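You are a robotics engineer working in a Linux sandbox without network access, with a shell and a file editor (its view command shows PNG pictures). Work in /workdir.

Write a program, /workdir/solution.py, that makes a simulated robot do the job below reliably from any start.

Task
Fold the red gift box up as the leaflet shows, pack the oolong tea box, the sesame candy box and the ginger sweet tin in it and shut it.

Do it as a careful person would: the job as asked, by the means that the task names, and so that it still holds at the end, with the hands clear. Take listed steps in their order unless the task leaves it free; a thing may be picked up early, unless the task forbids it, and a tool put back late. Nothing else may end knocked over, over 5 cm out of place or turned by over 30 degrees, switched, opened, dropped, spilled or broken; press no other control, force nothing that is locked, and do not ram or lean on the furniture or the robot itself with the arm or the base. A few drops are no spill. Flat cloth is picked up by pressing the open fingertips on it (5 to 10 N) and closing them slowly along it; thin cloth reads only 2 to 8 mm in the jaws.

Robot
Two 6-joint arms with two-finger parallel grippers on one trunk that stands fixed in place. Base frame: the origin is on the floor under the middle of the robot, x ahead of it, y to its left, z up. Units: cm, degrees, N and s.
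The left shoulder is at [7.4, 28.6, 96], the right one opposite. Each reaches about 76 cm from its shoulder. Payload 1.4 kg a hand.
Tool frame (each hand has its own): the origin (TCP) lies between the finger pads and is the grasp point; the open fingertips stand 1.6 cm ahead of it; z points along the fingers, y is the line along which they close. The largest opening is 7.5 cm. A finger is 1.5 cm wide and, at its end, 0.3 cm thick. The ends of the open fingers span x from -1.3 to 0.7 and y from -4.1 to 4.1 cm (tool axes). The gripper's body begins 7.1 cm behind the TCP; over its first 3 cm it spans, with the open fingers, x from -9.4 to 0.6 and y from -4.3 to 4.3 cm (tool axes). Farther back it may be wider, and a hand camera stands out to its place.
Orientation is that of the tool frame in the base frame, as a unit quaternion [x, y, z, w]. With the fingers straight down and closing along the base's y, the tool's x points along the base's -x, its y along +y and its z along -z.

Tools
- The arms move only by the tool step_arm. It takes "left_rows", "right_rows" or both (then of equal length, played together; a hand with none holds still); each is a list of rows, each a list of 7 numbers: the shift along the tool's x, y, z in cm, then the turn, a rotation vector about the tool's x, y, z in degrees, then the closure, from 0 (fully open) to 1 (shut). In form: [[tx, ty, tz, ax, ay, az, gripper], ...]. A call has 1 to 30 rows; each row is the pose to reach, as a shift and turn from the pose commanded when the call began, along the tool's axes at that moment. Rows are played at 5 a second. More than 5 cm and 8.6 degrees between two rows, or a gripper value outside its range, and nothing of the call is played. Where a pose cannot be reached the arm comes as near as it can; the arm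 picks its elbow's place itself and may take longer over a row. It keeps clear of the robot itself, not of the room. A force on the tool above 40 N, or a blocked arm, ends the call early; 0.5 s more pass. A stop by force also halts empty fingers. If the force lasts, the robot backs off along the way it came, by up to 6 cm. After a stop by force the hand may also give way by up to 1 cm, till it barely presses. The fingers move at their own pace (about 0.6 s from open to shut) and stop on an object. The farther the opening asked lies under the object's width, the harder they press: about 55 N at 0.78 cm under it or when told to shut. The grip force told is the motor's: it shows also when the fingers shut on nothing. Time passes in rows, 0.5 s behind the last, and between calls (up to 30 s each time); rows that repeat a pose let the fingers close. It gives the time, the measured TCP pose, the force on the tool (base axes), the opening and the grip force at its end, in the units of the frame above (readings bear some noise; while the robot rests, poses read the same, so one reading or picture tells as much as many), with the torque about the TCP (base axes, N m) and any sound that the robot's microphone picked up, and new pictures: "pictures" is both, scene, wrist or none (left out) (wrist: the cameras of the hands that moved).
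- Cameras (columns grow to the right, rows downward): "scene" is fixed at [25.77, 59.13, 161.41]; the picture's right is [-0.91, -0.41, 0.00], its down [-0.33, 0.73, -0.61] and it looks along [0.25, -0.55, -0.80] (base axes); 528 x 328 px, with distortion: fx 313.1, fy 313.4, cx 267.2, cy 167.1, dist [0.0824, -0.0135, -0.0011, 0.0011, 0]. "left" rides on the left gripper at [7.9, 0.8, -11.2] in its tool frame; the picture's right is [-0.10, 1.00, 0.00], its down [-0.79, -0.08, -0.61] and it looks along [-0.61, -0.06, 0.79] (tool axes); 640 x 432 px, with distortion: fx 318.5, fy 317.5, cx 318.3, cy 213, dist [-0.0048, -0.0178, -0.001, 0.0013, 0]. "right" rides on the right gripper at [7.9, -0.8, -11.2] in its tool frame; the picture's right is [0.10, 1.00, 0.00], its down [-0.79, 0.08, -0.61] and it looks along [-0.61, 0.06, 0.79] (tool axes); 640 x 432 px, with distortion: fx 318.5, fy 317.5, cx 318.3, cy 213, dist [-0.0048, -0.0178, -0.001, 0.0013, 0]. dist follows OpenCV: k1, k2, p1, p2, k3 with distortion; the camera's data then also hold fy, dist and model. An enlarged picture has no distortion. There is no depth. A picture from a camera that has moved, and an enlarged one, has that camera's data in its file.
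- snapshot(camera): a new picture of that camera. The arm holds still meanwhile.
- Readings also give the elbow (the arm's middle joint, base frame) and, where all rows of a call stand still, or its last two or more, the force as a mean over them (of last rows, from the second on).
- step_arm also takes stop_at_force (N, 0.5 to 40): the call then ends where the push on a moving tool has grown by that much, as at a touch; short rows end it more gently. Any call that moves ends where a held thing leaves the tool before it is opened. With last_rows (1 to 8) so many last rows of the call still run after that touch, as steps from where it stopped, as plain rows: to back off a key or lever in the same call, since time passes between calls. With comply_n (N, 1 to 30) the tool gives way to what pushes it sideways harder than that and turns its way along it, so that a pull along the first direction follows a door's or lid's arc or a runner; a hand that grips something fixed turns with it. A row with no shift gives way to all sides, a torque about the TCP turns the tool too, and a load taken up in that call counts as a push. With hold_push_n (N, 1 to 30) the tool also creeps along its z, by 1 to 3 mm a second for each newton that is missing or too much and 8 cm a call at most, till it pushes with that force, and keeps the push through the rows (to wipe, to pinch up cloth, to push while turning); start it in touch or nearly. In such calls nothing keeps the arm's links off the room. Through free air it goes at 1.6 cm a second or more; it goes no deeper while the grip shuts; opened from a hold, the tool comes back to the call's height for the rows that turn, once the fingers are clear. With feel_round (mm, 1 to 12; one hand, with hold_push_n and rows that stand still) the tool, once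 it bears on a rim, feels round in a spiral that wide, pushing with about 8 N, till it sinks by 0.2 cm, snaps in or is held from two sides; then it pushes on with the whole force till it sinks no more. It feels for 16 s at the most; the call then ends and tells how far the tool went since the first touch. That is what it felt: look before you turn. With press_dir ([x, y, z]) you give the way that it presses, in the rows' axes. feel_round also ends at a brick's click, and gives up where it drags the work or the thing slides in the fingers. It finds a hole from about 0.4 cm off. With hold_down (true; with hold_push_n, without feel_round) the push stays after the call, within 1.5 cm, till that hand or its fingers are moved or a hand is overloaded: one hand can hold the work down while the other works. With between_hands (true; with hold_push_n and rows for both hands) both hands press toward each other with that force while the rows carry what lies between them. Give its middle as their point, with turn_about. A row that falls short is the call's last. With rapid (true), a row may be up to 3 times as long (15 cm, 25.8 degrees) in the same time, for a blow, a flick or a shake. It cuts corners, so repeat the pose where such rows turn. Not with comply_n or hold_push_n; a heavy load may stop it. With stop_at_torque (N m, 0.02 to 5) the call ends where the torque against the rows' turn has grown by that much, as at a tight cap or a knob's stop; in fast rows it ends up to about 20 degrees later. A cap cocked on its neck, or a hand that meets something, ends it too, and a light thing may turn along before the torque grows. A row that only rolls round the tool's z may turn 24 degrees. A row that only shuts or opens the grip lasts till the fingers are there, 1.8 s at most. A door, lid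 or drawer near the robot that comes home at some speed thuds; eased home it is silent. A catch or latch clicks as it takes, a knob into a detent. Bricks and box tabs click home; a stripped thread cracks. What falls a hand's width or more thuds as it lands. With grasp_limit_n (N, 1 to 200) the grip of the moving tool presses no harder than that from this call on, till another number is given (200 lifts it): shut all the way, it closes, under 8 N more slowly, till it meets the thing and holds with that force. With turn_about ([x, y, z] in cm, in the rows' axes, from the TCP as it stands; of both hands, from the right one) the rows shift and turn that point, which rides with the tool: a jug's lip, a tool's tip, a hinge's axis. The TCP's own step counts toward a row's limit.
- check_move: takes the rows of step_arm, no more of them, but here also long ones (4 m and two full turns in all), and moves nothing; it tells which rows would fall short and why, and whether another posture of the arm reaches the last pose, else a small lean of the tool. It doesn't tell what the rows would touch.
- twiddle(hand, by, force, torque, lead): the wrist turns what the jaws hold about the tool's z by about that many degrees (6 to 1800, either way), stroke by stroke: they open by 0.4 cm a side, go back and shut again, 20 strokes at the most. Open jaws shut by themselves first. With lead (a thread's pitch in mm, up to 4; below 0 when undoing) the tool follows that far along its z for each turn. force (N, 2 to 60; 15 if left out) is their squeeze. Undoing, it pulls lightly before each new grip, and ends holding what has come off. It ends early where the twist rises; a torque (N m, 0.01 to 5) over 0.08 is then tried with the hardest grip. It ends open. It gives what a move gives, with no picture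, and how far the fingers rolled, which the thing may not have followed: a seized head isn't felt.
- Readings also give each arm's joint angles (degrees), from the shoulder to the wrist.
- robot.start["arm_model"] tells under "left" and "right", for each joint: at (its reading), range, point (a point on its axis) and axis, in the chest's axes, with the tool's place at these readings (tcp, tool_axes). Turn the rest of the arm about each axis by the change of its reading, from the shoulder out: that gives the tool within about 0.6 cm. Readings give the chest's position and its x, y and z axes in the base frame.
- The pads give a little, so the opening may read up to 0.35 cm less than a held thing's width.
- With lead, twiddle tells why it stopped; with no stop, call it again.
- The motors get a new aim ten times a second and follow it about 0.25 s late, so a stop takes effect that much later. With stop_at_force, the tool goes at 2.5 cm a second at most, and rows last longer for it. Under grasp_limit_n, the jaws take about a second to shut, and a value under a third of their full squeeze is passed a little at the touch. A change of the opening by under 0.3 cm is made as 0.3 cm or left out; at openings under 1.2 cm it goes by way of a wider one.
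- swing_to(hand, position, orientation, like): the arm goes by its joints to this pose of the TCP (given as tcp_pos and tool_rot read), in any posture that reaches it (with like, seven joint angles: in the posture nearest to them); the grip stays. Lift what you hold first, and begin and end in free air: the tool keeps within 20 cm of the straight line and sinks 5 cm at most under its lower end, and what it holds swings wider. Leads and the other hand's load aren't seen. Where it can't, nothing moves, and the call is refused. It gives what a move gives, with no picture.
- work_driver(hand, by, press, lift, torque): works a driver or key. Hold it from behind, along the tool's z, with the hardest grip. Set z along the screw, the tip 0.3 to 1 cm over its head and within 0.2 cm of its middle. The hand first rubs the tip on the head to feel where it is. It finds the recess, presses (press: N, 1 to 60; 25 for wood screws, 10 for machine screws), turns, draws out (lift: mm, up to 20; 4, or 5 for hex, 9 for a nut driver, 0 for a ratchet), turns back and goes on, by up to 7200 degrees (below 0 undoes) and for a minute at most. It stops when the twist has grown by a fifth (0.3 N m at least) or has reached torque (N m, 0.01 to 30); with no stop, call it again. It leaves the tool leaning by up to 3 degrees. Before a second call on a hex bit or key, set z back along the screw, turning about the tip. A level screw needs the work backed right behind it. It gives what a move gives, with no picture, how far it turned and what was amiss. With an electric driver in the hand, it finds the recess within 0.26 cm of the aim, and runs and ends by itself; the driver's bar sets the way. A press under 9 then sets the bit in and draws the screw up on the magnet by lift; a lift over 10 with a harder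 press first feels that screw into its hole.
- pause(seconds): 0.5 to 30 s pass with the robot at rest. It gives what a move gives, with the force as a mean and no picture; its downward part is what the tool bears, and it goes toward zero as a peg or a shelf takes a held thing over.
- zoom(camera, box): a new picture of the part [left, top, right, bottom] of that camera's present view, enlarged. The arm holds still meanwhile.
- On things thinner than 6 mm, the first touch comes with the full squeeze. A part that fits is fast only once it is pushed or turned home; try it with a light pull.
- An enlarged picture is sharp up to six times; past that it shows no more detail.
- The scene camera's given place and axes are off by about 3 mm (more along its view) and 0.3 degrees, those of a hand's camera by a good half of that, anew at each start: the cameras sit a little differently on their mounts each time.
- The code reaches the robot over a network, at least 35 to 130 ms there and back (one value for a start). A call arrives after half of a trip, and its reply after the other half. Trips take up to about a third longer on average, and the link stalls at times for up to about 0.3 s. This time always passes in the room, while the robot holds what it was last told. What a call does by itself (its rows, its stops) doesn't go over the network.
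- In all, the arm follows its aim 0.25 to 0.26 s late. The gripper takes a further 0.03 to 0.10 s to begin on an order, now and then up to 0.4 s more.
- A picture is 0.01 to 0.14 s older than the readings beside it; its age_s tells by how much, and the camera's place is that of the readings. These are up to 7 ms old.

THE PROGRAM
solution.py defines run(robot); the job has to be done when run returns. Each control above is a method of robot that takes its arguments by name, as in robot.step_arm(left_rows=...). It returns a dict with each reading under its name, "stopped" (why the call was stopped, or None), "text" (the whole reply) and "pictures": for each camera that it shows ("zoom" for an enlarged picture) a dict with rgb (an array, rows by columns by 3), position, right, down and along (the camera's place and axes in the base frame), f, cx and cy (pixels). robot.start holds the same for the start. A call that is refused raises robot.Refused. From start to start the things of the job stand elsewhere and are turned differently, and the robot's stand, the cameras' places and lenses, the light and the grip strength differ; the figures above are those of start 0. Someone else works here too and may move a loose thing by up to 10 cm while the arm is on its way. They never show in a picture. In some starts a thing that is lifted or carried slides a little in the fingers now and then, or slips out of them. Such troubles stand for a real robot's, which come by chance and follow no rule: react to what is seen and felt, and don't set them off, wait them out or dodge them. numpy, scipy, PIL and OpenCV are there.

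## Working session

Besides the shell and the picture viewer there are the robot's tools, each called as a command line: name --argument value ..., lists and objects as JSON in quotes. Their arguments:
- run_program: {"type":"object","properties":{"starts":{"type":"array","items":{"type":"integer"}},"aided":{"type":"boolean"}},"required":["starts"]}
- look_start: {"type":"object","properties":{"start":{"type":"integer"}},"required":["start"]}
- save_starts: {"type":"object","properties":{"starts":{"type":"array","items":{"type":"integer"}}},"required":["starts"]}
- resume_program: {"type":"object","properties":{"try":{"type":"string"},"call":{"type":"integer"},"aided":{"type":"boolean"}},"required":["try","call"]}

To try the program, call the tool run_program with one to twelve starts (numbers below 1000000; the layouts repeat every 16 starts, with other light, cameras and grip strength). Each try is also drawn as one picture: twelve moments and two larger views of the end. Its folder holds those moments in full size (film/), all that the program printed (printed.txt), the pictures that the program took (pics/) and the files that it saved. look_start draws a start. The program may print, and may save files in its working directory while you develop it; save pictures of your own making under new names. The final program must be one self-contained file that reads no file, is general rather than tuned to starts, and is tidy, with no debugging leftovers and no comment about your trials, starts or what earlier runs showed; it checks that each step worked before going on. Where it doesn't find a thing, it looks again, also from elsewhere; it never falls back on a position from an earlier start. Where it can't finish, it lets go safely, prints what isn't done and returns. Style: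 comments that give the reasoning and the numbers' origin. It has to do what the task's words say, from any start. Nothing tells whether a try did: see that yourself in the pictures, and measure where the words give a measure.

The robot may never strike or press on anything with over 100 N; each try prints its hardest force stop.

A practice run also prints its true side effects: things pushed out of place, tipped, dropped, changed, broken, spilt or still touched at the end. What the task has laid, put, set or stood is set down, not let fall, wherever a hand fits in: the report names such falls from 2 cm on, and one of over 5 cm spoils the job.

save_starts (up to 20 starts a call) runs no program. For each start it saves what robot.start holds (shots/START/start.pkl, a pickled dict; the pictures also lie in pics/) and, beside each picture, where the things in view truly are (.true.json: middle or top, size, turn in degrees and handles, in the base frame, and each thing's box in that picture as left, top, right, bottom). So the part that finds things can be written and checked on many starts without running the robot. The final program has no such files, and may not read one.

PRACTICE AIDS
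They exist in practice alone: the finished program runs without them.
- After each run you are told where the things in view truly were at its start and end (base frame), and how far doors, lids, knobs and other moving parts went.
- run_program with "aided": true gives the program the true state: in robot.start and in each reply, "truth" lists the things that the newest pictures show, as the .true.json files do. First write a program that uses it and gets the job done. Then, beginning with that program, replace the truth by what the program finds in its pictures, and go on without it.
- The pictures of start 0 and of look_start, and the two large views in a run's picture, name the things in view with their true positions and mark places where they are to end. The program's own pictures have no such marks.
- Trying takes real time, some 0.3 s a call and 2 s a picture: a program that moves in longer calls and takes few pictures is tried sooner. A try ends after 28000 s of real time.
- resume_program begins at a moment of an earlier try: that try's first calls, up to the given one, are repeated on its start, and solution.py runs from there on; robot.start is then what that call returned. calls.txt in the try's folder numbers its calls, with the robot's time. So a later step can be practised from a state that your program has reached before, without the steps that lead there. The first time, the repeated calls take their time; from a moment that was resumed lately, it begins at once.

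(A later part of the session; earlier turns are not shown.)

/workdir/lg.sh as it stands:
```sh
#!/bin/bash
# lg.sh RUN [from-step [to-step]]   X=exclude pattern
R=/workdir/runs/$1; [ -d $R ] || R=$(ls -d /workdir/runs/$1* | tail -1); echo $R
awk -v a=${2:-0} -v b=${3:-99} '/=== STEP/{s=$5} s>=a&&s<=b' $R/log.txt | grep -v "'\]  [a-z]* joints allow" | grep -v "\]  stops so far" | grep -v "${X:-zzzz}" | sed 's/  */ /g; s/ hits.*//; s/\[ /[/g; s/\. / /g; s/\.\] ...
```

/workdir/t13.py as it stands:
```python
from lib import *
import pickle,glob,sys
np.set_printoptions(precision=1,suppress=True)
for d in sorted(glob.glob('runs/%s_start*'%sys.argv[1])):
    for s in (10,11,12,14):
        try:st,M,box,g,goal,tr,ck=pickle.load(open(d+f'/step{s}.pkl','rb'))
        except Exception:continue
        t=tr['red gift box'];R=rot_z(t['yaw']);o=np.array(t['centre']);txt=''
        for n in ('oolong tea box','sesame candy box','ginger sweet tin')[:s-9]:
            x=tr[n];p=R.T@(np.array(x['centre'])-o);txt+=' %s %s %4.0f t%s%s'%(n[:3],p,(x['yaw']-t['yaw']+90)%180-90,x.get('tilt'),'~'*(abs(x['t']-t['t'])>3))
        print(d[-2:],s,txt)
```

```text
truly, parts that move: red gift box front wall turns from 90 (shut) to 0 (open) degrees: 0 at the start, 0 to 141.1 on the way, 89.4 at the end; red gift box right front ear turns from 90 (shut) to 0 (open) degrees: -0 at the start, -12.7 to 158.3 on the way, 89.6 at the end; red gift box right outer wall turns from 90 (shut) to 0 (open) degrees: 0 at the start, 0 to 90.5 on the way, 89.7 at the end; red gift box left front ear turns from 90 (shut) to 0 (open) degrees: -0 at the start, -12.7 to 150.1 on the way, 89.6 at the end; red gift box right wall top turns from 90 (shut) to 0 (open) degrees: 0 at the start, -0.1 to 82.4 on the way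, 80.5 at the end; red gift box left outer wall turns from 90 (shut) to 0 (open) degrees: 0 at the start, -0.1 to 90.4 on the way, 89.6 at the end; red gift box right inner wall turns from 90 (shut) to 0 (open) degrees: 0 at the start, 0 to 136.6 on the way, 98.8 at the end; red gift box back wall turns from 90 (shut) to 0 (open) degrees: -0 at the start, -0 to 155.8 on the way, 90.9 at the end
The box is folded, packed and shut.

start 122: the program ran to its end; ended at 1558 s after 1012 calls; force stops 1, the hardest at 43 N; side effects: none; picture: runs/089_start122/film.png
truly, at the start (base frame, cm): red gift box middle [39.4, 20.8, 74.1], turned -57.0 degrees; oolong tea box middle [33.8, -34.1, 75.5], turned 5.0 degrees; red gift box inside top [39.7, 21.0, 74.3], turned -57.0 degrees; sesame candy box middle [33.1, -26.5, 75.3], turned 5.0 degrees; ginger sweet tin middle [32.5, -18.8, 75.3], turned 5.0 degrees; red gift box front wall middle [31.2, 15.5, 74.1], turned to 0.0 degrees (shut 90.0, open 0.0); red gift box right front ear middle [38.3, 4.7, 74.1], turned to -0.0 degrees (shut 90.0, open 0.0); gift tray middle [33.1, -26.5, 74.7], turned 5.0 degrees; red gift box left front ear middle [24.2, 26.3, 74.1], turned to -0.0 degrees (shut 90.0, open 0.0); red gift box right outer wall middle [46.8, 9.3, 74.1], turned to 0.0 degrees (shut 90.0, open 0.0); red gift box right wall top middle [48.9, 6.1, 74.1], turned to 0.0 degrees (shut 90.0, open 0.0); red gift box right inner wall middle [50.9, 3.1, 74.1], turned to 0.0 degrees (shut 90.0, open 0.0); red gift box left outer wall middle [31.9, 32.3, 74.1], turned to 0.0 degrees (shut 90.0, open 0.0); red gift box back wall middle [47.6, 26.1, 74.1], turned to -0.0 degrees (shut 90.0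, open 0.0); red gift box left wall top middle [29.8, 35.5, 74.1], turned to 0.0 degrees (shut 90.0, open 0.0); red gift box right back ear middle [54.5, 15.3, 74.1], turned to 0.0 degrees (shut 90.0, open 0.0)
truly, at the end (base frame, cm): red gift box middle [40.8, 11.1, 74.1], turned -91.0 degrees; gift tray middle [31.4, -27.4, 74.7], turned 3.0 degrees; red gift box left wall top middle [41.0, 21.1, 81.0], turned to 80.8 degrees (shut 90.0, open 0.0); red gift box left outer wall middle [41.0, 21.4, 77.6], turned to 89.7 degrees (shut 90.0, open 0.0); red gift box left lid wing middle [41.1, 20.3, 78.2], turned to 89.7 degrees (shut 90.0, open 0.0); red gift box left inner wall middle [41.0, 20.7, 77.7], turned to 98.5 degrees (shut 90.0, open 0.0); red gift box lid middle [40.9, 11.1, 80.7], turned to 91.5 degrees (shut 90.0, open 0.0); red gift box front wall middle [34.4, 11.2, 77.5], turned to 89.4 degrees (shut 90.0, open 0.0); red gift box tuck flap middle [34.7, 11.2, 77.4], turned to 88.1 degrees (shut 90.0, open 0.0); red gift box back wall middle [47.2, 11.0, 77.6], turned to 90.6 degrees (shut 90.0, open 0.0); red gift box right wall top middle [40.6, 1.1, 81.0], turned to 79.6 degrees (shut 90.0, open 0.0); red gift box right outer wall middle [40.6, 0.7, 77.6], turned to 89.7 degrees (shut 90.0, open 0.0); red gift box right inner wall middle [40.6, 1.5, 77.7], turned to 99.7 degrees (shut 90.0, open 0.0); red gift box right lid wing middle [40.7, 1.9, 78.2], turned to 91.3 degrees (shut 90.0, open 0.0)
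truly, parts that move: red gift box front wall turns from 90 (shut) to 0 (open) degrees: 0 at the start, 0 to 143.4 on the way, 89.4 at the end; red gift box right front ear turns from 90 (shut) to 0 (open) degrees: -0 at the start, -19.2 to 154.5 on the way, 89.6 at the end; red gift box left front ear turns from 90 (shut) to 0 (open) degrees: -0 at the start, -19.2 to 148.8 on the way, 89.6 at the end; red gift box right outer wall turns from 90 (shut) to 0 (open) degrees: 0 at the start, 0 to 90.5 on the way, 89.7 at the end; red gift box right wall top turns from 90 (shut) to 0 (open) degrees: 0 at the start, -0.1 to 81.6 on the way, 79.6 at the end; red gift box right inner wall turns from 90 (shut) to 0 (open) degrees: 0 at the start, 0 to 138.1 on the way, 99.7 at the end; red gift box left outer wall turns from 90 (shut) to 0 (open) degrees: 0 at the start, 0 to 90.5 on the way, 89.7 at the end; red gift box back wall turns from 90 (shut) to 0 (open) degrees: -0 at the start, -0 to 157.7 on the way, 90.6 at the end
The box is folded, packed and shut.

start 123: the program ran to its end; ended at 1637 s after 1050 calls; force stops 0; side effects: none; picture: runs/089_start123/film.png
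truly, at the start (base frame, cm): red gift box middle [44.5, 5.3, 74.1], turned -53.0 degrees; oolong tea box middle [63.7, -29.4, 75.5], turned 87.0 degrees; red gift box inside top [44.8, 5.5, 74.3], turned -53.0 degrees; sesame candy box middle [56.1, -29.0, 75.3], turned 87.0 degrees; ginger sweet tin middle [48.3, -28.6, 75.3], turned 87.0 degrees; red gift box left front ear middle [29.0, 9.9, 74.1], turned to -0.0 degrees (shut 90.0, open 0.0); red gift box front wall middle [36.6, -0.5, 74.1], turned to 0.0 degrees (shut 90.0, open 0.0); red gift box left outer wall middle [36.3, 16.3, 74.1], turned to 0.0 degrees (shut 90.0, open 0.0); red gift box left wall top middle [34.1, 19.3, 74.1], turned to 0.0 degrees (shut 90.0, open 0.0); red gift box left inner wall middle [31.9, 22.3, 74.1], turned to 0.0 degrees (shut 90.0, open 0.0); red gift box left back ear middle [44.6, 21.4, 74.1], turned to 0.0 degrees (shut 90.0, open 0.0); red gift box right front ear middle [44.4, -10.8, 74.1], turned to -0.0 degrees (shut 90.0, open 0.0); red gift box back wall middle [52.4, 11.1, 74.1], turned to -0.0 degrees (shut 90.0, open 0.0); red gift box right outer wall middle [52.7, -5.8, 74.1], turned to 0.0 degrees (shut 90.0, open 0.0); gift tray middle [56.1, -29.0, 74.7], turned 87.0 degrees; red gift box right wall top middle [54.9, -8.8, 74.1], turned to 0.0 degrees (shut 90.0, open 0.0)
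truly, at the end (base frame, cm): red gift box middle [38.5, 11.3, 74.1], turned -91.0 degrees; red gift box left wall top middle [38.7, 21.3, 81.0], turned to 78.6 degrees (shut 90.0, open 0.0); red gift box left outer wall middle [38.7, 21.6, 77.6], turned to 89.7 degrees (shut 90.0, open 0.0); red gift box left inner wall middle [38.6, 20.9, 77.7], turned to 100.7 degrees (shut 90.0, open 0.0); red gift box left lid wing middle [38.7, 20.4, 78.2], turned to 91.1 degrees (shut 90.0, open 0.0); red gift box lid middle [38.6, 11.3, 80.7], turned to 91.5 degrees (shut 90.0, open 0.0); red gift box front wall middle [32.1, 11.4, 77.5], turned to 89.4 degrees (shut 90.0, open 0.0); red gift box tuck flap middle [32.4, 11.4, 77.4], turned to 88.1 degrees (shut 90.0, open 0.0); gift tray middle [56.6, -29.0, 74.7], turned 87.0 degrees; red gift box back wall middle [44.9, 11.2, 77.6], turned to 90.6 degrees (shut 90.0, open 0.0); red gift box right wall top middle [38.3, 1.2, 81.0], turned to 79.1 degrees (shut 90.0, open 0.0); red gift box right front ear middle [34.8, 1.3, 77.5], turned to 89.6 degrees (shut 90.0, open 0.0); red gift box right outer wall middle [38.3, 0.9, 77.6], turned to 89.7 degrees (shut 90.0, open 0.0); red gift box right inner wall middle [38.3, 1.6, 77.7], turned to 100.2 degrees (shut 90.0, open 0.0); red gift box right lid wing middle [38.4, 2.2, 78.2], turned to 92.4 degrees (shut 90.0, open 0.0)
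truly, parts that move: red gift box left front ear turns from 90 (shut) to 0 (open) degrees: -0 at the start, -22.8 to 148.8 on the way, 89.6 at the end; red gift box front wall turns from 90 (shut) to 0 (open) degrees: 0 at the start, 0 to 144.7 on the way, 89.4 at the end; red gift box left outer wall turns from 90 (shut) to 0 (open) degrees: 0 at the start, 0 to 90.5 on the way, 89.7 at the end; red gift box left wall top turns from 90 (shut) to 0 (open) degrees: 0 at the start, 0 to 80.4 on the way, 78.6 at the end; red gift box left inner wall turns from 90 (shut) to 0 (open) degrees: 0 at the start, 0 to 131.9 on the way, 100.7 at the end; red gift box left back ear turns from 90 (shut) to 0 (open) degrees: 0 at the start, -76.9 to 155.4 on the way, 89.6 at the end; red gift box right front ear turns from 90 (shut) to 0 (open) degrees: -0 at the start, -22.8 to 156.4 on the way, 89.6 at the end; red gift box back wall turns from 90 (shut) to 0 (open) degrees: -0 at the start, -0 to 161.8 on the way, 90.6 at the end
The box is folded, packed and shut.

start 124: the program ran to its end; ended at 1533 s after 965 calls; force stops 0; side effects: none; picture: runs/089_start124/film.png
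truly, at the start (base frame, cm): red gift box middle [44.1, 18.2, 74.1], turned -86.0 degrees; oolong tea box middle [64.2, -31.3, 75.5], turned 14.0 degrees; red gift box inside top [44.5, 18.2, 74.3], turned -86.0 degrees; sesame candy box middle [62.3, -24.0, 75.3], turned 14.0 degrees; ginger sweet tin middle [60.5, -16.4, 75.3], turned 14.0 degrees; red gift box front wall middle [34.4, 17.6, 74.1], turned to 0.0 degrees (shut 90.0, open 0.0); red gift box right front ear middle [35.3, 4.7, 74.1], turned to -0.0 degrees (shut 90.0, open 0.0); red gift box right outer wall middle [45.0, 4.4, 74.1], turned to 0.0 degrees (shut 90.0, open 0.0); red gift box right wall top middle [45.2, 0.7, 74.1], turned to 0.0 degrees (shut 90.0, open 0.0); red gift box left front ear middle [33.7, 30.4, 74.1], turned to -0.0 degrees (shut 90.0, open 0.0); red gift box right inner wall middle [45.4, -3.0, 74.1], turned to 0.0 degrees (shut 90.0, open 0.0); red gift box right back ear middle [54.6, 5.9, 74.1], turned to 0.0 degrees (shut 90.0, open 0.0); red gift box back wall middle [53.9, 18.8, 74.1], turned to -0.0 degrees (shut 90.0, open 0.0); red gift box left outer wall middle [43.3, 31.9, 74.1], turned to 0.0 degrees (shut 90.0, open 0.0); red gift box left wall top middle [43.1, 35.6, 74.1], turned to 0.0 degrees (shut 90.0, open 0.0); red gift box left back ear middle [53.0, 31.6, 74.1], turned to 0.0 degrees (shut 90.0, open 0.0)
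truly, at the end (base frame, cm): red gift box middle [40.1, 10.8, 74.1], turned -92.0 degrees; red gift box left wall top middle [40.5, 20.9, 81.0], turned to 89.8 degrees (shut 90.0, open 0.0); red gift box left outer wall middle [40.5, 21.2, 77.6], turned to 89.6 degrees (shut 90.0, open 0.0); red gift box left lid wing middle [40.6, 20.0, 78.2], turned to 90.3 degrees (shut 90.0, open 0.0); red gift box lid middle [40.2, 10.8, 80.7], turned to 91.5 degrees (shut 90.0, open 0.0); red gift box front wall middle [33.7, 11.1, 77.5], turned to 89.4 degrees (shut 90.0, open 0.0); red gift box tuck flap middle [34.0, 11.1, 77.4], turned to 88.1 degrees (shut 90.0, open 0.0); red gift box right wall top middle [39.8, 0.8, 81.0], turned to 82.0 degrees (shut 90.0, open 0.0); red gift box back wall middle [46.5, 10.6, 77.6], turned to 90.6 degrees (shut 90.0, open 0.0); red gift box right front ear middle [36.2, 1.0, 77.5], turned to 89.6 degrees (shut 90.0, open 0.0); red gift box right outer wall middle [39.8, 0.5, 77.6], turned to 89.6 degrees (shut 90.0, open 0.0); red gift box right inner wall middle [39.8, 1.2, 77.7], turned to 97.4 degrees (shut 90.0, open 0.0); red gift box right lid wing middle [39.9, 1.7, 78.2], turned to 90.5 degrees (shut 90.0, open 0.0); gift tray middle [62.4, -23.9, 74.7], turned 14.0 degrees
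truly, parts that move: red gift box front wall turns from 90 (shut) to 0 (open) degrees: 0 at the start, -0.1 to 141.9 on the way, 89.4 at the end; red gift box right front ear turns from 90 (shut) to 0 (open) degrees: -0 at the start, -14.5 to 152.7 on the way, 89.6 at the end; red gift box right outer wall turns from 90 (shut) to 0 (open) degrees: 0 at the start, 0 to 90.4 on the way, 89.6 at the end; red gift box right wall top turns from 90 (shut) to 0 (open) degrees: 0 at the start, -0.1 to 99.5 on the way, 82 at the end; red gift box left front ear turns from 90 (shut) to 0 (open) degrees: -0 at the start, -14.5 to 145.8 on the way, 89.6 at the end; red gift box right inner wall turns from 90 (shut) to 0 (open) degrees: 0 at the start, 0 to 107.8 on the way, 97.4 at the end; red gift box right back ear turns from 90 (shut) to 0 (open) degrees: 0 at the start, -73.4 to 153.7 on the way, 89.6 at the end; red gift box back wall turns from 90 (shut) to 0 (open) degrees: -0 at the start, -0 to 160.8 on the way, 90.6 at the end
The box is folded, packed and shut.

start 125: the program ran to its end; ended at 1714 s after 1247 calls; force stops 1, the hardest at 40 N; side effects: none; picture: runs/089_start125/film.png
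truly, at the start (base frame, cm): red gift box middle [48.8, 13.0, 74.1], turned -32.0 degrees; oolong tea box middle [35.1, -15.4, 75.5], turned -95.0 degrees; red gift box inside top [49.0, 13.3, 74.3], turned -32.0 degrees; sesame candy box middle [42.7, -16.0, 75.3], turned -95.0 degrees; ginger sweet tin middle [50.5, -16.6, 75.3], turned -95.0 degrees; gift tray middle [42.7, -16.0, 74.7], turned -95.0 degrees; red gift box left front ear middle [32.8, 11.6, 74.1], turned to -0.0 degrees (shut 90.0, open 0.0); red gift box left wall top middle [34.0, 22.2, 74.1], turned to 0.0 degrees (shut 90.0, open 0.0); red gift box left outer wall middle [37.1, 20.2, 74.1], turned to 0.0 degrees (shut 90.0, open 0.0); red gift box left inner wall middle [30.8, 24.1, 74.1], turned to 0.0 degrees (shut 90.0, open 0.0); red gift box front wall middle [43.7, 4.7, 74.1], turned to 0.0 degrees (shut 90.0, open 0.0); red gift box left back ear middle [43.0, 28.0, 74.1], turned to 0.0 degrees (shut 90.0, open 0.0); red gift box right front ear middle [54.6, -2.0, 74.1], turned to -0.0 degrees (shut 90.0, open 0.0); red gift box back wall middle [54.0, 21.3, 74.1], turned to -0.0 degrees (shut 90.0, open 0.0); red gift box left lid wing middle [49.1, 35.8, 74.1], turned to 0.0 degrees (shut 90.0, open 0.0); red gift box right outer wall middle [60.5, 5.7, 74.1], turned to 0.0 degrees (shut 90.0, open 0.0)
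truly, at the end (base frame, cm): red gift box middle [57.1, 10.5, 74.1], turned -82.0 degrees; oolong tea box middle [60.4, 11.7, 75.4], turned -80.0 degrees; sesame candy box middle [53.5, 12.8, 75.2], turned -81.0 degrees; ginger sweet tin middle [54.8, 3.7, 75.2], turned 43.0 degrees; gift tray middle [42.8, -15.7, 74.7], turned -94.0 degrees; red gift box left lid wing middle [56.0, 19.7, 84.3], turned to 89.7 degrees (shut 90.0, open 0.0); red gift box left wall top middle [55.6, 20.4, 81.0], turned to 78.8 degrees (shut 90.0, open 0.0); red gift box left outer wall middle [55.6, 20.8, 77.6], turned to 89.7 degrees (shut 90.0, open 0.0); red gift box left inner wall middle [55.7, 20.1, 77.7], turned to 100.4 degrees (shut 90.0, open 0.0); red gift box tuck flap middle [52.6, 9.9, 90.0], turned to 63.2 degrees (shut 90.0, open 0.0); red gift box front wall middle [50.7, 9.6, 77.5], turned to 90.1 degrees (shut 90.0, open 0.0); red gift box lid middle [59.4, 10.9, 85.8], turned to 37.8 degrees (shut 90.0, open 0.0); red gift box right front ear middle [55.0, 0.1, 77.4], turned to 89.6 degrees (shut 90.0, open 0.0); red gift box right lid wing middle [58.7, 1.4, 84.3], turned to 89.6 degrees (shut 90.0, open 0.0); red gift box right wall top middle [58.5, 0.6, 81.0], turned to 88.9 degrees (shut 90.0, open 0.0); red gift box right outer wall middle [58.6, 0.3, 77.6], turned to 89.6 degrees (shut 90.0, open 0.0)
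truly, parts that move: red gift box left front ear turns from 90 (shut) to 0 (open) degrees: -0 at the start, -16.2 to 146.9 on the way, 89.6 at the end; red gift box left wall top turns from 90 (shut) to 0 (open) degrees: 0 at the start, 0 to 80.8 on the way, 78.8 at the end; red gift box left outer wall turns from 90 (shut) to 0 (open) degrees: 0 at the start, 0 to 90.5 on the way, 89.7 at the end; red gift box left inner wall turns from 90 (shut) to 0 (open) degrees: 0 at the start, 0 to 134.3 on the way, 100.4 at the end; red gift box front wall turns from 90 (shut) to 0 (open) degrees: 0 at the start, 0 to 142.3 on the way, 90.1 at the end; red gift box left back ear turns from 90 (shut) to 0 (open) degrees: 0 at the start, -75.7 to 155.5 on the way, 89.6 at the end; red gift box right front ear turns from 90 (shut) to 0 (open) degrees: -0 at the start, -16.2 to 155.7 on the way, 89.6 at the end; red gift box back wall turns from 90 (shut) to 0 (open) degrees: -0 at the start, -0 to 161.4 on the way, 91.1 at the end
Giving up: the lid does not stay shut. Not done: shut the lid.

start 126: the program ran to its end; ended at 1696 s after 1130 calls; force stops 0; side effects: none; picture: runs/089_start126/film.png
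truly, at the start (base frame, cm): red gift box middle [35.1, 17.5, 74.1], turned -98.0 degrees; oolong tea box middle [26.9, -28.1, 75.5], turned -78.0 degrees; red gift box inside top [35.5, 17.5, 74.3], turned -98.0 degrees; sesame candy box middle [34.4, -26.6, 75.3], turned -78.0 degrees; ginger sweet tin middle [42.0, -25.0, 75.3], turned -78.0 degrees; red gift box right outer wall middle [33.2, 3.9, 74.1], turned to 0.0 degrees (shut 90.0, open 0.0); red gift box right wall top middle [32.7, 0.2, 74.1], turned to 0.0 degrees (shut 90.0, open 0.0); red gift box right front ear middle [23.8, 6.1, 74.1], turned to -0.0 degrees (shut 90.0, open 0.0); red gift box right inner wall middle [32.2, -3.4, 74.1], turned to 0.0 degrees (shut 90.0, open 0.0); red gift box right back ear middle [42.9, 3.5, 74.1], turned to 0.0 degrees (shut 90.0, open 0.0); red gift box front wall middle [25.4, 18.9, 74.1], turned to 0.0 degrees (shut 90.0, open 0.0); red gift box back wall middle [44.8, 16.2, 74.1], turned to -0.0 degrees (shut 90.0, open 0.0); gift tray middle [34.4, -26.6, 74.7], turned -78.0 degrees; red gift box right lid wing middle [52.9, 3.2, 74.1], turned to 0.0 degrees (shut 90.0, open 0.0); red gift box lid middle [54.4, 14.9, 74.1], turned to -0.0 degrees (shut 90.0, open 0.0); red gift box left outer wall middle [37.0, 31.2, 74.1], turned to 0.0 degrees (shut 90.0, open 0.0)
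truly, at the end (base frame, cm): red gift box middle [41.9, 11.0, 74.1], turned -91.0 degrees; gift tray middle [34.1, -26.7, 74.7], turned -78.0 degrees; red gift box left wall top middle [42.1, 21.0, 81.0], turned to 90.1 degrees (shut 90.0, open 0.0); red gift box left outer wall middle [42.1, 21.3, 77.6], turned to 89.6 degrees (shut 90.0, open 0.0); red gift box left lid wing middle [42.2, 20.1, 78.2], turned to 90.2 degrees (shut 90.0, open 0.0); red gift box lid middle [41.9, 11.0, 80.7], turned to 91.5 degrees (shut 90.0, open 0.0); red gift box front wall middle [35.4, 11.1, 77.5], turned to 89.4 degrees (shut 90.0, open 0.0); red gift box tuck flap middle [35.7, 11.1, 77.4], turned to 88.1 degrees (shut 90.0, open 0.0); red gift box back wall middle [48.2, 10.8, 77.6], turned to 90.6 degrees (shut 90.0, open 0.0); red gift box right wall top middle [41.6, 0.9, 80.9], turned to 90.8 degrees (shut 90.0, open 0.0); red gift box right outer wall middle [41.6, 0.6, 77.6], turned to 89.6 degrees (shut 90.0, open 0.0); red gift box right inner wall middle [41.6, 1.3, 77.6], turned to 88.6 degrees (shut 90.0, open 0.0); red gift box right lid wing middle [41.7, 1.8, 78.2], turned to 90.9 degrees (shut 90.0, open 0.0)
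truly, parts that move: red gift box right outer wall turns from 90 (shut) to 0 (open) degrees: 0 at the start, -4.7 to 90.6 on the way, 89.6 at the end; red gift box right wall top turns from 90 (shut) to 0 (open) degrees: 0 at the start, -0.1 to 99 on the way, 90.8 at the end; red gift box right front ear turns from 90 (shut) to 0 (open) degrees: -0 at the start, -17 to 155.5 on the way, 89.6 at the end; red gift box right inner wall turns from 90 (shut) to 0 (open) degrees: 0 at the start, 0 to 111.1 on the way, 88.6 at the end; red gift box right back ear turns from 90 (shut) to 0 (open) degrees: 0 at the start, -75 to 156 on the way, 89.6 at the end; red gift box front wall turns from 90 (shut) to 0 (open) degrees: 0 at the start, 0 to 142.6 on the way, 89.4 at the end; red gift box back wall turns from 90 (shut) to 0 (open) degrees: -0 at the start, -0 to 161.2 on the way, 90.6 at the end; red gift box right lid wing turns from 90 (shut) to 0 (open) degrees: 0 at the start, -0.8 to 151.8 on the way, 90.9 at the end
The box is folded, packed and shut.

start 127: the program ran to its end; ended at 1511 s after 949 calls; force stops 1, the hardest at 41 N; side effects: none; picture: runs/089_start127/film.png
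truly, at the start (base frame, cm): red gift box middle [48.7, 10.7, 74.1], turned 4.0 degrees; oolong tea box middle [50.7, -26.2, 75.5], turned 30.0 degrees; red gift box inside top [48.7, 11.1, 74.3], turned 4.0 degrees; sesame candy box middle [46.9, -19.7, 75.3], turned 30.0 degrees; ginger sweet tin middle [43.0, -12.9, 75.3], turned 30.0 degrees; red gift box left inner wall middle [27.6, 9.2, 74.1], turned to 0.0 degrees (shut 90.0, open 0.0); red gift box left wall top middle [31.3, 9.5, 74.1], turned to 0.0 degrees (shut 90.0, open 0.0); red gift box left outer wall middle [35.0, 9.7, 74.1], turned to 0.0 degrees (shut 90.0, open 0.0); red gift box left front ear middle [36.6, 0.2, 74.1], turned to -0.0 degrees (shut 90.0, open 0.0); red gift box left back ear middle [35.2, 19.4, 74.1], turned to 0.0 degrees (shut 90.0, open 0.0); red gift box front wall middle [49.4, 1.0, 74.1], turned to 0.0 degrees (shut 90.0, open 0.0); red gift box left lid wing middle [35.6, 29.4, 74.1], turned to 0.0 degrees (shut 90.0, open 0.0); red gift box back wall middle [48.0, 20.5, 74.1], turned to -0.0 degrees (shut 90.0, open 0.0); gift tray middle [46.9, -19.7, 74.7], turned 30.0 degrees; red gift box lid middle [47.3, 30.1, 74.1], turned to 0.0 degrees (shut 90.0, open 0.0); red gift box right front ear middle [62.3, 2.0, 74.1], turned to -0.0 degrees (shut 90.0, open 0.0)
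truly, at the end (base frame, cm): red gift box middle [40.1, 11.1, 74.1], turned -92.0 degrees; red gift box left wall top middle [40.4, 21.1, 81.0], turned to 88.5 degrees (shut 90.0, open 0.0); red gift box left outer wall middle [40.4, 21.4, 77.6], turned to 89.6 degrees (shut 90.0, open 0.0); red gift box left lid wing middle [40.5, 20.3, 78.2], turned to 90.0 degrees (shut 90.0, open 0.0); gift tray middle [46.9, -19.7, 74.7], turned 30.0 degrees; red gift box lid middle [40.2, 11.1, 80.7], turned to 91.3 degrees (shut 90.0, open 0.0); red gift box front wall middle [33.7, 11.3, 77.5], turned to 89.4 degrees (shut 90.0, open 0.0); red gift box tuck flap middle [34.0, 11.2, 77.4], turned to 88.3 degrees (shut 90.0, open 0.0); red gift box right wall top middle [39.8, 1.0, 81.0], turned to 89.3 degrees (shut 90.0, open 0.0); red gift box back wall middle [46.5, 10.9, 77.6], turned to 90.8 degrees (shut 90.0, open 0.0); red gift box right outer wall middle [39.8, 0.7, 77.6], turned to 89.6 degrees (shut 90.0, open 0.0); red gift box right inner wall middle [39.8, 1.4, 77.6], turned to 90.1 degrees (shut 90.0, open 0.0); red gift box right lid wing middle [39.9, 1.9, 78.2], turned to 91.2 degrees (shut 90.0, open 0.0)
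truly, parts that move: red gift box left inner wall turns from 90 (shut) to 0 (open) degrees: 0 at the start, 0 to 107.7 on the way, 90.8 at the end; red gift box left wall top turns from 90 (shut) to 0 (open) degrees: 0 at the start, 0 to 99 on the way, 88.5 at the end; red gift box left outer wall turns from 90 (shut) to 0 (open) degrees: 0 at the start, -0.1 to 90.4 on the way, 89.6 at the end; red gift box left front ear turns from 90 (shut) to 0 (open) degrees: -0 at the start, -12.6 to 148.6 on the way, 89.6 at the end; red gift box left back ear turns from 90 (shut) to 0 (open) degrees: 0 at the start, -59.6 to 157 on the way, 89.6 at the end; red gift box front wall turns from 90 (shut) to 0 (open) degrees: 0 at the start, 0 to 141 on the way, 89.4 at the end; red gift box left lid wing turns from 90 (shut) to 0 (open) degrees: 0 at the start, 0 to 150.6 on the way, 90 at the end; red gift box back wall turns from 90 (shut) to 0 (open) degrees: -0 at the start, -0 to 156.7 on the way, 90.8 at the end
The box is folded, packed and shut.
```

```bash
cd /workdir && N=120 W=190 X="zzzz" ./lg.sh 089_start125 15 16 | cut -c1-200 | head -130; python3 t13.py 089
```

```text
/workdir/runs/089_start125
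1096  === STEP 15 shut real 2875
1096  place shut:2282 [41 11 -92]
1097  go carry:1380 l tip [-2.9 -7.7 3.3] goal [-2.8 -7.3 4 ] F [-1 1.1 -2.1] w 0.22 g 50
1098  go press:1388 l tip [-3.7 -6.5 2.9] goal [-3.4 -5.9 3.9] F [-1.5 1.6 10.4] w 0.22 g 50
1099  see hold:1423 [41.3 11 -92 ] err [0 -0.3 0.1] Lwalltop=89(79)
1100  go release:1398 l tip [-3.6 -6.7 3.1] goal [-3.4 -6.2 3.9] F [-0.5 -1.2 3.2] w 0.22 g 50
1101  go release:1398 l tip [-3.5 -6.8 3.1] goal [-3.4 -6.3 3.9] F [-1.5 2.2 -0.4] w 0.22 g 50
1102  go release:1400 l tip [-3.6 -6.7 3.2] goal [-3.4 -6.3 3.9] F [-0.3 -0.8 2 ] w 0.22 g 50
1103  go release:1401 l tip [-3.5 -7.1 3.1] goal [-3.4 -6.3 3.9] F [0.9 -0.5 -0.3] w 4.54 g 0
1104  go release:1402 l tip [-3.5 -7.6 10.1] goal [-3.4 -6.8 11 ] F [0.8 -0.7 -1.1] w 4.54 g 0
1105  go let_go:1409 l tip [-26.5 -10.4 19.7] goal [-27.4 -10.1 20.1] F [-0.2 -1.3 -0.8] w 4.54 g 0
1106  go close_lid:2236 l tip [0.2 16.1 23.1] goal [0.3 16.4 25.5] F [0 0 0.8] w 7.51 g 0
1109  see close_lid:2236 [41.2 11 -91.4] err [0.1 -0.3 0.6] lid=-25(-23) tuckflap=55(57) Lwalltop=89(79)
1110  go close_lid:2240 l tip [0.2 14.5 22.1] goal [-0 14.5 23.2] F [0.9 4.4 2 ] w 7.51 g 0
1111  go close_lid:2242 l tip [0.1 13.4 21.6] goal [0 13.6 22.7] F [1.4 4.2 2.5] w 7.48 g 0
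1112  go close_lid:2242 l tip [0.1 11.7 21.5] goal [-0 12.7 22.3] F [1.5 2.7 4.3] w 7.48 g 0
1113  go close_lid:2242 l tip [-0 11.4 21.3] goal [-0 11.9 21.6] F [-1.1 -4.3 1.1] w 7.48 g 0
1114  go close_lid:2242 l tip [0 11.1 20.7] goal [-0 10.9 20.6] F [0.3 3.1 6.1] w 7.48 g 0
1115  go close_lid:2242 l tip [-0.1 10.7 20.1] goal [0 10.1 20 ] F [1 -0.2 5.6] w 7.48 g 0
1116  go close_lid:2242 l tip [-0.1 10.4 19.8] goal [-0 9.7 19.5] F [-0.5 -1.7 5.6] w 7.48 g 0
1117  go close_lid:2244 l tip [0 8.8 19.5] goal [0 8.3 19.4] F [0.2 4.2 8.4] w 4.64 g 0
1118  go close_lid:2248 l tip [0 8.8 19.4] goal [0 7.5 19.1] F [-0 1 7.4] w 4.32 g 0
1119  go close_lid:2248 l tip [0 7.1 19.2] goal [-0 6.6 18.7] F [0.4 0.8 6.9] w 4.02 g 0
1120  go close_lid:2248 l tip [-0.2 4.4 18.2] goal [-0 5.8 18.2] F [-0.9 -5.4 5.7] w 4.05 g 0
1121  go close_lid:2250 l tip [-0.1 2.4 17.3] goal [-0 4.3 17.6] F [1.3 0.5 7.2] w 4.08 g 1
1122  go close_lid:2250 l tip [-0.3 1.8 16.8] goal [-0 3.2 17 ] F [-0.5 -2.8 8.1] w 4.08 g 2
1123  go close_lid:2250 l tip [-0.2 0.8 16.3] goal [0 2.1 16.6] F [0.8 -0.2 8.5] w 4.08 g 2
1124  go close_lid:2250 l tip [-0 1.2 15.7] goal [-0 1.2 16.1] F [0.1 1.1 5.1] w 4.05 g 1
1125  go close_lid:2250 l tip [0.2 0.9 15.4] goal [0 0.2 15.5] F [1.2 0.9 3.9] w 4.05 g 0
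1126  go close_lid:2250 l tip [0.1 -0 14.9] goal [0 -0.6 14.8] F [0.4 0.7 3.6] w 4.05 g 0
1127  go close_lid:2250 l tip [0 -1.1 14.1] goal [-0 -1.4 14 ] F [1.3 2.8 1.7] w 4.02 g 0
1128  go close_lid:2250 l tip [0 -2.1 13.2] goal [0 -2.1 13.1] F [1.8 3.6 2.1] w 4.02 g 0
1129  go close_lid:2250 l tip [-0 -2.8 12.3] goal [-0 -2.6 12.2] F [0.6 1.2 0.3] w 4.02 g 0
1130  go close_lid:2250 l tip [-0 -3.3 11.3] goal [-0 -3 11.4] F [0.1 1.1 3 ] w 4.02 g 0
1132  see close_lid:2252 [43.8 10.8 -91.4] err [-0 -0.2 -0.3] lid=65(64) tuckflap=76(76) Lwalltop=89(79) Linner=90(100)
1133  go give_up:2232 l tip [-0.3 -4.8 12.5] goal [-0.6 -5.8 11.2] F [0 -0.6 0.1] w 7.51 g 0
1134  go give_up:2233 l tip [-0.3 -5 12.6] goal [-0.5 -5 12.9] F [1.2 1.4 0.3] w 7.51 g 0
1135  go give_up:2233 l tip [-0.3 -5.1 12.6] goal [-0.5 -5 12.9] F [0.6 0.1 0.4] w 7.51 g 0
1136  go give_up:2233 l tip [-5 -10.6 20.6] goal [-4.9 -10.3 21.4] F [0.6 -1.1 -2.7] w 7.51 g 0
1138  see shut:2286 [43.9 10.7 -90.1] err [0.2 -0.2 1 ] lid=35(34) tuckflap=63(63) Lwalltop=89(79) Linner=90(100)
1139  go close_lid:2236 l tip [-0 -1.4 19.3] goal [0.4 -1.1 20.6] F [-0.5 -3.7 -0.3] w 7.51 g 0
1141  see close_lid:2236 [43.9 10.7 -90.6] err [0.1 -0.2 0.5] lid=35(34) tuckflap=63(63) Lwalltop=89(79) Linner=90(100)
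1142  go close_lid:2240 l tip [-0 -1.1 17.6] goal [-0 -0.8 18.1] F [-0.1 -0.3 0.8] w 7.51 g 0
1143  go close_lid:2242 l tip [-0.1 -1.4 16.4] goal [-0 -0.6 17.1] F [0.7 0.4 1.9] w 7.51 g 0
1144  go close_lid:2242 l tip [-0.1 -0.9 15.1] goal [-0 -0.5 16.1] F [-1 -6.2 -1 ] w 7.51 g 0
1145  go close_lid:2242 l tip [-0.1 0.4 14.8] goal [-0 -0.3 15.2] F [-0.4 -5.9 0.7] w 7.51 g 0
1146  go close_lid:2242 l tip [0.1 1.1 14.5] goal [0 -0 14.7] F [2 2.5 2.2] w 7.51 g 0
1147  go close_lid:2242 l tip [-0 1.2 14.9] goal [0 0.2 14.7] F [1.4 2 0.7] w 7.51 g 0
1148  go close_lid:2242 l tip [0 1.1 15.1] goal [0 0.4 14.8] F [1.1 3.6 2 ] w 7.51 g 0
1149  go close_lid:2244 l tip [-0.1 -0.2 14.9] goal [0 -1 14.6] F [-1 0.4 2 ] w 4.70 g 0
1150  go close_lid:2248 l tip [-0.6 -2.9 13.5] goal [-0 -1.1 14.5] F [0.9 2.7 0.8] w 4.43 g 0
1151  go close_lid:2248 l tip [-0.7 -2.6 13.6] goal [-0 -1.1 14.4] F [-0.1 1.4 1.1] w 4.13 g 1
1152  go close_lid:2248 l tip [-0.5 -2.2 13.6] goal [-0 -1 14.4] F [-0.1 0.8 1.7] w 4.13 g 0
1153  go close_lid:2250 l tip [-0.2 -2.3 13.6] goal [0 -1.4 14 ] F [-0.1 3 2.4] w 4.13 g 1
1154  go close_lid:2250 l tip [0 -2.5 12.9] goal [-0 -2.1 13.1] F [-1.1 2.1 1.4] w 4.13 g 1
1155  go close_lid:2250 l tip [0.1 -2.9 12.2] goal [-0 -2.6 12.2] F [0.4 1.1 -0.2] w 4.13 g 0
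1156  go close_lid:2250 l tip [0.1 -3.1 11.5] goal [-0 -3 11.4] F [-1 0.8 0.7] w 4.13 g 0
1159  see close_lid:2252 [46.6 10.7 -89 ] err [0 -0.1 0.1] lid=64(62) tuckflap=75(75) Lwalltop=89(79) Linner=90(100)
1160  go give_up:2232 l tip [0.9 -4.4 13.4] goal [-0.2 -5.8 11.3] F [-0.9 -0.8 -0.2] w 7.51 g 0
1161  go give_up:2233 l tip [0.9 -4.7 13.4] goal [0.7 -4.7 13.8] F [0.8 2.4 1 ] w 7.51 g 0
1162  go give_up:2233 l tip [0.9 -4.7 13.4] goal [0.7 -4.7 13.8] F [0.2 1.1 0.2] w 7.51 g 0
1163  go give_up:2233 l tip [-4.3 -10.2 21.1] goal [-4.2 -9.9 22.1] F [0.8 0.6 -3.5] w 7.51 g 0
1165  see shut:2286 [47.4 10.3 -86.1] err [0.1 -0.2 -0 ] lid=36(35) tuckflap=64(63) Lwalltop=89(79) Linner=90(100)
1166  go close_lid:2236 l tip [0 -1.7 18.9] goal [0.5 -1.3 20.2] F [0.5 -2.2 -0.4] w 7.51 g 0
1168  see close_lid:2236 [47.4 10.3 -86.6] err [0 -0.1 -0.6] lid=36(35) tuckflap=64(63) Lwalltop=89(79) Linner=90(100)
1169  go close_lid:2240 l tip [0.1 -1.4 17.3] goal [-0 -0.9 17.8] F [0.3 0.2 0.9] w 7.51 g 0
1170  go close_lid:2242 l tip [-0 -1.5 16.1] goal [0 -0.8 16.9] F [0.2 -1.4 1.3] w 7.51 g 0
1171  go close_lid:2242 l tip [-0.2 -1.1 14.9] goal [0 -0.7 15.9] F [-1 -3.6 0 ] w 7.51 g 0
1172  go close_lid:2242 l tip [-0.2 0.3 14.5] goal [0 -0.4 15 ] F [-2.1 -4.4 -0.6] w 7.51 g 0
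1173  go close_lid:2242 l tip [-0.2 0.9 14.1] goal [0 -0.1 14.6] F [0.7 2.6 1.8] w 7.51 g 0
1174  go close_lid:2242 l tip [-0.1 1.1 14.8] goal [0 0.1 14.6] F [1.1 2.9 2.1] w 7.51 g 0
1175  go close_lid:2242 l tip [-0.1 1 15 ] goal [0 0.3 14.7] F [0.9 3.5 1.4] w 7.51 g 0
1176  go close_lid:2244 l tip [-0.1 -0.2 14.8] goal [0 -1.1 14.5] F [-0.1 2.7 1.3] w 4.70 g 0
1177  go close_lid:2248 l tip [-0.4 -2.7 13.4] goal [0 -1.2 14.4] F [0.9 1.6 1 ] w 4.43 g 0
1178  go close_lid:2248 l tip [-0.4 -2.6 13.4] goal [-0 -1.2 14.4] F [-0.1 2 1.2] w 4.13 g 1
1179  go close_lid:2248 l tip [-0.3 -1.9 13.5] goal [-0 -1.1 14.3] F [0.7 3.4 1.7] w 4.13 g 0
1180  go close_lid:2250 l tip [-0.1 -2.1 13.5] goal [-0 -1.4 14 ] F [0.1 2.8 0.9] w 4.13 g 0
1181  go close_lid:2250 l tip [-0.1 -2.5 12.8] goal [0 -2.1 13.1] F [0.4 3.6 0.9] w 4.13 g 0
1182  go close_lid:2250 l tip [-0 -2.9 12.1] goal [0 -2.6 12.2] F [-0.2 1.1 0.5] w 4.13 g 0
1183  go close_lid:2250 l tip [-0 -3.2 11.5] goal [0 -3 11.4] F [-1.3 1.9 2 ] w 4.13 g 0
1185  see close_lid:2252 [50.4 10.6 -88.3] err [0.1 -0.1 -0.3] lid=65(63) tuckflap=69(69) Lwalltop=89(79) Linner=90(100)
1187  see close_lid:2252 [50.4 10.6 -88.3] err [0.1 -0.1 -0.3] lid=65(63) tuckflap=69(69) Lwalltop=89(79) Linner=90(100)
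1188  go give_up:2232 l tip [1 -5 13.2] goal [0.1 -6.2 11.4] F [0.2 -0.2 0 ] w 7.51 g 0
1189  go give_up:2233 l tip [1 -5.4 13 ] goal [0.7 -5.3 13.6] F [0.2 1.3 2.2] w 7.51 g 0
1190  go give_up:2233 l tip [0.9 -5.4 13 ] goal [0.7 -5.3 13.6] F [-0.2 0.7 0.5] w 7.51 g 0
1191  go give_up:2233 l tip [-3.6 -10.9 21.2] goal [-3.7 -10.8 22 ] F [1.3 0.3 -1.3] w 7.51 g 0
1193  see shut:2286 [50.6 10.4 -87.6] err [-0 -0.2 0.5] lid=38(36) tuckflap=63(63) Lwalltop=89(79) Linner=90(100)
1194  go close_lid:2236 l tip [0 -1.9 18.6] goal [0.4 -1.5 20.1] F [0.7 -1 0.4] w 7.51 g 0
1196  see close_lid:2236 [50.6 10.4 -87.9] err [-0.1 -0.1 0.2] lid=37(36) tuckflap=64(63) Lwalltop=89(79) Linner=90(100)
1197  go close_lid:2240 l tip [-0 -1.5 16.8] goal [0 -1.2 17.5] F [-1.8 -5.1 -1.5] w 7.51 g 0
1198  go close_lid:2242 l tip [-0.1 -1.6 15.7] goal [0 -1 16.6] F [0.6 -0 1.9] w 7.51 g 0
1199  go close_lid:2242 l tip [-0.2 -1.3 14.6] goal [-0 -0.8 15.6] F [-1.2 -3.8 -0.4] w 7.51 g 0
1200  go close_lid:2242 l tip [-0 0.3 14.2] goal [-0 -0.6 14.7] F [-1 -6.3 -0.8] w 7.51 g 0
1201  go close_lid:2242 l tip [-0.1 0.4 14 ] goal [-0 -0.3 14.4] F [1.4 4.5 1.4] w 7.51 g 0
1202  go close_lid:2242 l tip [-0.2 1 14.6] goal [0 0 14.5] F [1.6 3.8 2.8] w 7.51 g 0
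1203  go close_lid:2242 l tip [-0.4 1 15 ] goal [-0 0.2 14.6] F [2.1 3.5 2.2] w 7.51 g 0
1204  go close_lid:2244 l tip [-0.1 -0.4 14.6] goal [0 -1.2 14.4] F [-0.2 2.3 1.6] w 4.70 g 0
1205  go close_lid:2248 l tip [-0.4 -3.1 13 ] goal [-0 -1.3 14.3] F [3.1 5.1 0.5] w 4.43 g 1
1206  go close_lid:2248 l tip [-0.3 -2.8 12.9] goal [0 -1.3 14.2] F [1.2 2.7 0.3] w 4.13 g 1
1207  go close_lid:2248 l tip [-0.3 -2.3 13.1] goal [0 -1.2 14.2] F [0.9 3 0.1] w 4.13 g 0
1208  go close_lid:2250 l tip [-0.1 -2.9 12.5] goal [0 -2.1 13.1] F [0.3 2.1 0.9] w 4.13 g 0
1209  go close_lid:2250 l tip [-0.1 -3.1 11.8] goal [-0 -2.6 12.2] F [0.4 2.3 0.9] w 4.13 g 0
1210  go close_lid:2250 l tip [-0 -3.3 11.3] goal [0 -3 11.4] F [1 1.2 1.8] w 4.13 g 0
1212  see close_lid:2252 [53.4 10.7 -88 ] err [0 -0.1 0.1] lid=65(64) tuckflap=71(71) Lwalltop=89(79) Linner=90(100)
1213  go give_up:2232 l tip [1.1 -4.6 13.4] goal [0 -6.1 11.2] F [-1.1 -0.3 -0.5] w 7.51 g 0
1214  go give_up:2233 l tip [1 -4.9 13.2] goal [0.9 -4.9 13.7] F [1 1.7 0.2] w 7.51 g 0
1215  go give_up:2233 l tip [1 -4.9 13.2] goal [0.9 -4.9 13.7] F [0.9 0.9 -0.1] w 7.51 g 0
1216  go give_up:2233 l tip [-3.7 -10.3 21 ] goal [-3.8 -10.2 22.1] F [0.6 0.3 -0.8] w 7.51 g 0
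1218  see shut:2286 [54.1 10.4 -85.3] err [0 -0.1 -0.2] lid=38(37) tuckflap=63(63) Lwalltop=89(79) Linner=90(100)
1219  go close_lid:2236 l tip [0.1 -2.1 18.2] goal [0.4 -1.6 20 ] F [0.1 -2.7 -0.5] w 7.51 g 0
1221  see close_lid:2236 [54 10.5 -85.7] err [-0.1 -0.1 -0.6] lid=38(37) tuckflap=64(63) Lwalltop=89(79) Linner=90(100)
1222  go close_lid:2240 l tip [0.1 -1.7 16.6] goal [0 -1.3 17.4] F [2.9 3.1 1.9] w 7.51 g 0
1223  go close_lid:2242 l tip [-0 -1.9 15.5] goal [-0 -1.1 16.4] F [-0.3 0.1 0.7] w 7.51 g 0
1224  go close_lid:2242 l tip [-0.2 -1.1 14.2] goal [0 -1 15.5] F [-1.7 -5.5 0 ] w 7.51 g 0
1225  go close_lid:2242 l tip [0.8 2.3 14.7] goal [-0 -0.7 14.6] F [-1.8 -7 -0.3] w 7.51 g 0
1226  go close_lid:2242 l tip [-0.8 -0.4 13.3] goal [-0 -0.4 14.3] F [2.9 4.6 1.6] w 7.51 g 0
1227  go close_lid:2242 l tip [-0.8 0.3 14.6] goal [-0 -0.1 14.4] F [0.7 3.1 2.1] w 7.51 g 0
1228  go close_lid:2242 l tip [-0.5 0.2 14.1] goal [0 0.1 14.5] F [0.1 3.2 1.1] w 7.51 g 0
1229  go close_lid:2244 l tip [0 -0.6 14.3] goal [0 -1.3 14.3] F [0 1.9 0.2] w 4.72 g 0
1230  go close_lid:2248 l tip [-0.1 -3.7 12.6] goal [-0 -1.3 14.2] F [1 2.7 0.7] w 4.43 g 1
16 10  ool [-0.8  3.2  1.3]    1 t0
16 11  ool [-1.1  3.7  1.3]   -2 t0 ses [-3.  -2.7  1.1]    3 t0
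16 12  ool [-1.   3.7  1.3]    3 t0 ses [-3.1 -2.7  1.1]    3 t0 gin [ 5.6 -2.2  1.1]  -84 t0
16 14  ool [-0.9  3.7  1.3]    2 t0 ses [-3.1 -2.8  1.1]    2 t0~ gin [ 5.6 -2.3  1.1]  -85 t0
17 10  ool [-0.8  3.2  1.3]    0 t0
17 11  ool [-1.   3.6  1.3]    0 t0 ses [-3.  -2.4  1.1]    0 t0
17 12  ool [-1.1  3.8  1.3]    1 t0 ses [-3.  -2.4  1.1]   -1 t0 gin [ 5.2 -2.2  1.1]  -84 t0
17 14  ool [-1.   3.8  1.2]    1 t0 ses [-3.  -2.5  1. ]   -1 t0 gin [ 5.3 -2.2  1. ]  -84 t0
18 10  ool [-1.9  3.6  1.3]    1 t0
18 11  ool [-1.9  3.9  1.3]    0 t0 ses [-2.7 -2.   1.1]    0 t0
18 12  ool [-1.9  3.9  1.3]    0 t0 ses [-2.7 -2.   1.1]    0 t0 gin [ 5.5 -1.7  1.1]  -78 t0
18 14  ool [-1.9  3.8  1.3]   -1 t0 ses [-2.7 -2.   1.1]   -1 t0~ gin [ 5.4 -1.7  1.1]  -78 t0~
19 10  ool [-0.9  3.6  1.3]   -1 t0
19 11  ool [-1.   4.   1.3]    0 t0 ses [-2.8 -2.3  1.1]    1 t0
19 12  ool [-1.   3.9  1.3]    0 t0 ses [-2.8 -2.3  1.1]    1 t0 gin [ 5.6 -2.1  1.1]  -79 t0
19 14  ool [-1.   3.9  1.3]    0 t0 ses [-2.8 -2.3  1.1]    1 t0 gin [ 5.5 -2.1  1.1]  -79 t0
20 10  ool [-1.   3.1  1.3]    0 t0
20 11  ool [-1.2  3.6  1.3]   -3 t0 ses [-3.  -2.6  1.1]   -1 t0
20 12  ool [-1.1  3.7  1.3]    3 t0 ses [-2.9 -2.7  1.1]    0 t0 gin [ 5.3 -2.5  1.1]   74 t0
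20 14  ool [-1.   3.6  1.2]    2 t0 ses [-3.1 -2.7  1. ]   -1 t0 gin [ 5.3 -2.5  1. ]   73 t0~
21 10  ool [-1.   3.3  1.3]    0 t0
21 11  ool [-1.1  3.8  1.3]   -2 t0 ses [-2.8 -2.2  1.1]   -1 t0
21 12  ool [-1.   3.7  1.3]    2 t0 ses [-2.9 -2.3  1.1]   -1 t0 gin [ 5.2 -2.4  1.1]   79 t0
21 14  ool [-1.   3.7  1.3]    2 t0 ses [-2.9 -2.4  1.1]   -1 t0 gin [ 5.1 -2.3  1.1]   79 t0
22 10  ool [-1.1  3.   1.3]   -1 t0
22 11  ool [-1.3  3.4  1.3]   -2 t0 ses [-2.9 -2.7  1.1]   -1 t0
22 12  ool [-1.9  3.6  1.3]   -2 t0 ses [-2.9 -2.7  1.1]   -1 t0 gin [ 6.1 -1.8  1.1]  -55 t0
22 14  ool [-1.8  3.5  1.3]   -2 t0 ses [-3.  -2.7  1.1]   -1 t0~ gin [ 6.1 -1.9  1.1]  -55 t0~
23 10  ool [-1.   3.3  1.3]    0 t0
23 11  ool [-1.   3.9  1.3]   -1 t0 ses [-3.1 -2.5  1.1]    1 t0
23 12  ool [-1.   3.8  1.3]    2 t0 ses [-3.2 -2.7  1.1]    1 t0 gin [ 5.1 -2.2  1.1]  -63 t0
23 14  ool [-0.8  3.8  1.3]    1 t0 ses [-3.1 -2.7  1.1]    1 t0 gin [ 5.1 -2.2  1.1]  -64 t0
24 10  ool [-1.2  3.4  1.3]    0 t0
24 11  ool [-1.4  4.   1.3]    0 t0 ses [-2.3 -2.3  1.1]    1 t0
24 12  ool [-1.4  3.9  1.3]    0 t0 ses [-2.4 -2.3  1.1]    0 t0 gin [ 5.4 -2.2  1.1]   73 t0
24 14  ool [-1.4  4.   1.3]    1 t0 ses [-2.4 -2.3  1.1]    1 t0 gin [ 5.4 -2.1  1.1]   73 t0
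25 10  ool [-0.7  3.6  1.3]    0 t0
25 11  ool [-0.9  3.8  1.3]   -1 t0 ses [-2.6 -2.2  1.1]    0 t0
25 12  ool [-0.9  3.8  1.3]    1 t0 ses [-2.6 -2.3  1.1]    1 t0 gin [ 6.  -2.4  1.1]  -56 t0
25 14  ool [-0.7  3.7  1.2]    1 t0 ses [-2.6 -2.4  1. ]    1 t0 gin [ 6.  -2.5  1. ]  -56 t0
26 10  ool [-1.7  3.5  1.3]    0 t0
26 11  ool [-1.9  3.9  1.3]    0 t0 ses [-3.6 -2.2  1.1]    0 t0
26 12  ool [-1.8  4.   1.3]    0 t0 ses [-3.6 -2.2  1.1]    0 t0 gin [ 5.4 -2.   1.1]  -54 t0
26 14  ool [-1.7  3.9  1.2]    0 t0 ses [-3.5 -2.2  1. ]    0 t0~ gin [ 5.5 -1.9  1. ]  -54 t0
27 10  ool [-0.7  3.3  1.3]    1 t0
27 11  ool [-0.8  3.5  1.3]    0 t0 ses [-2.9 -2.5  1.1]   -1 t0
27 12  ool [-0.9  3.8  1.3]    2 t0 ses [-3.  -2.4  1.1]   -1 t0 gin [ 5.5 -2.4  1.1]   58 t0
27 14  ool [-0.8  3.7  1.3]    2 t0 ses [-3.  -2.6  1.1]   -1 t0~ gin [ 5.5 -2.5  1.1]   58 t0~
```

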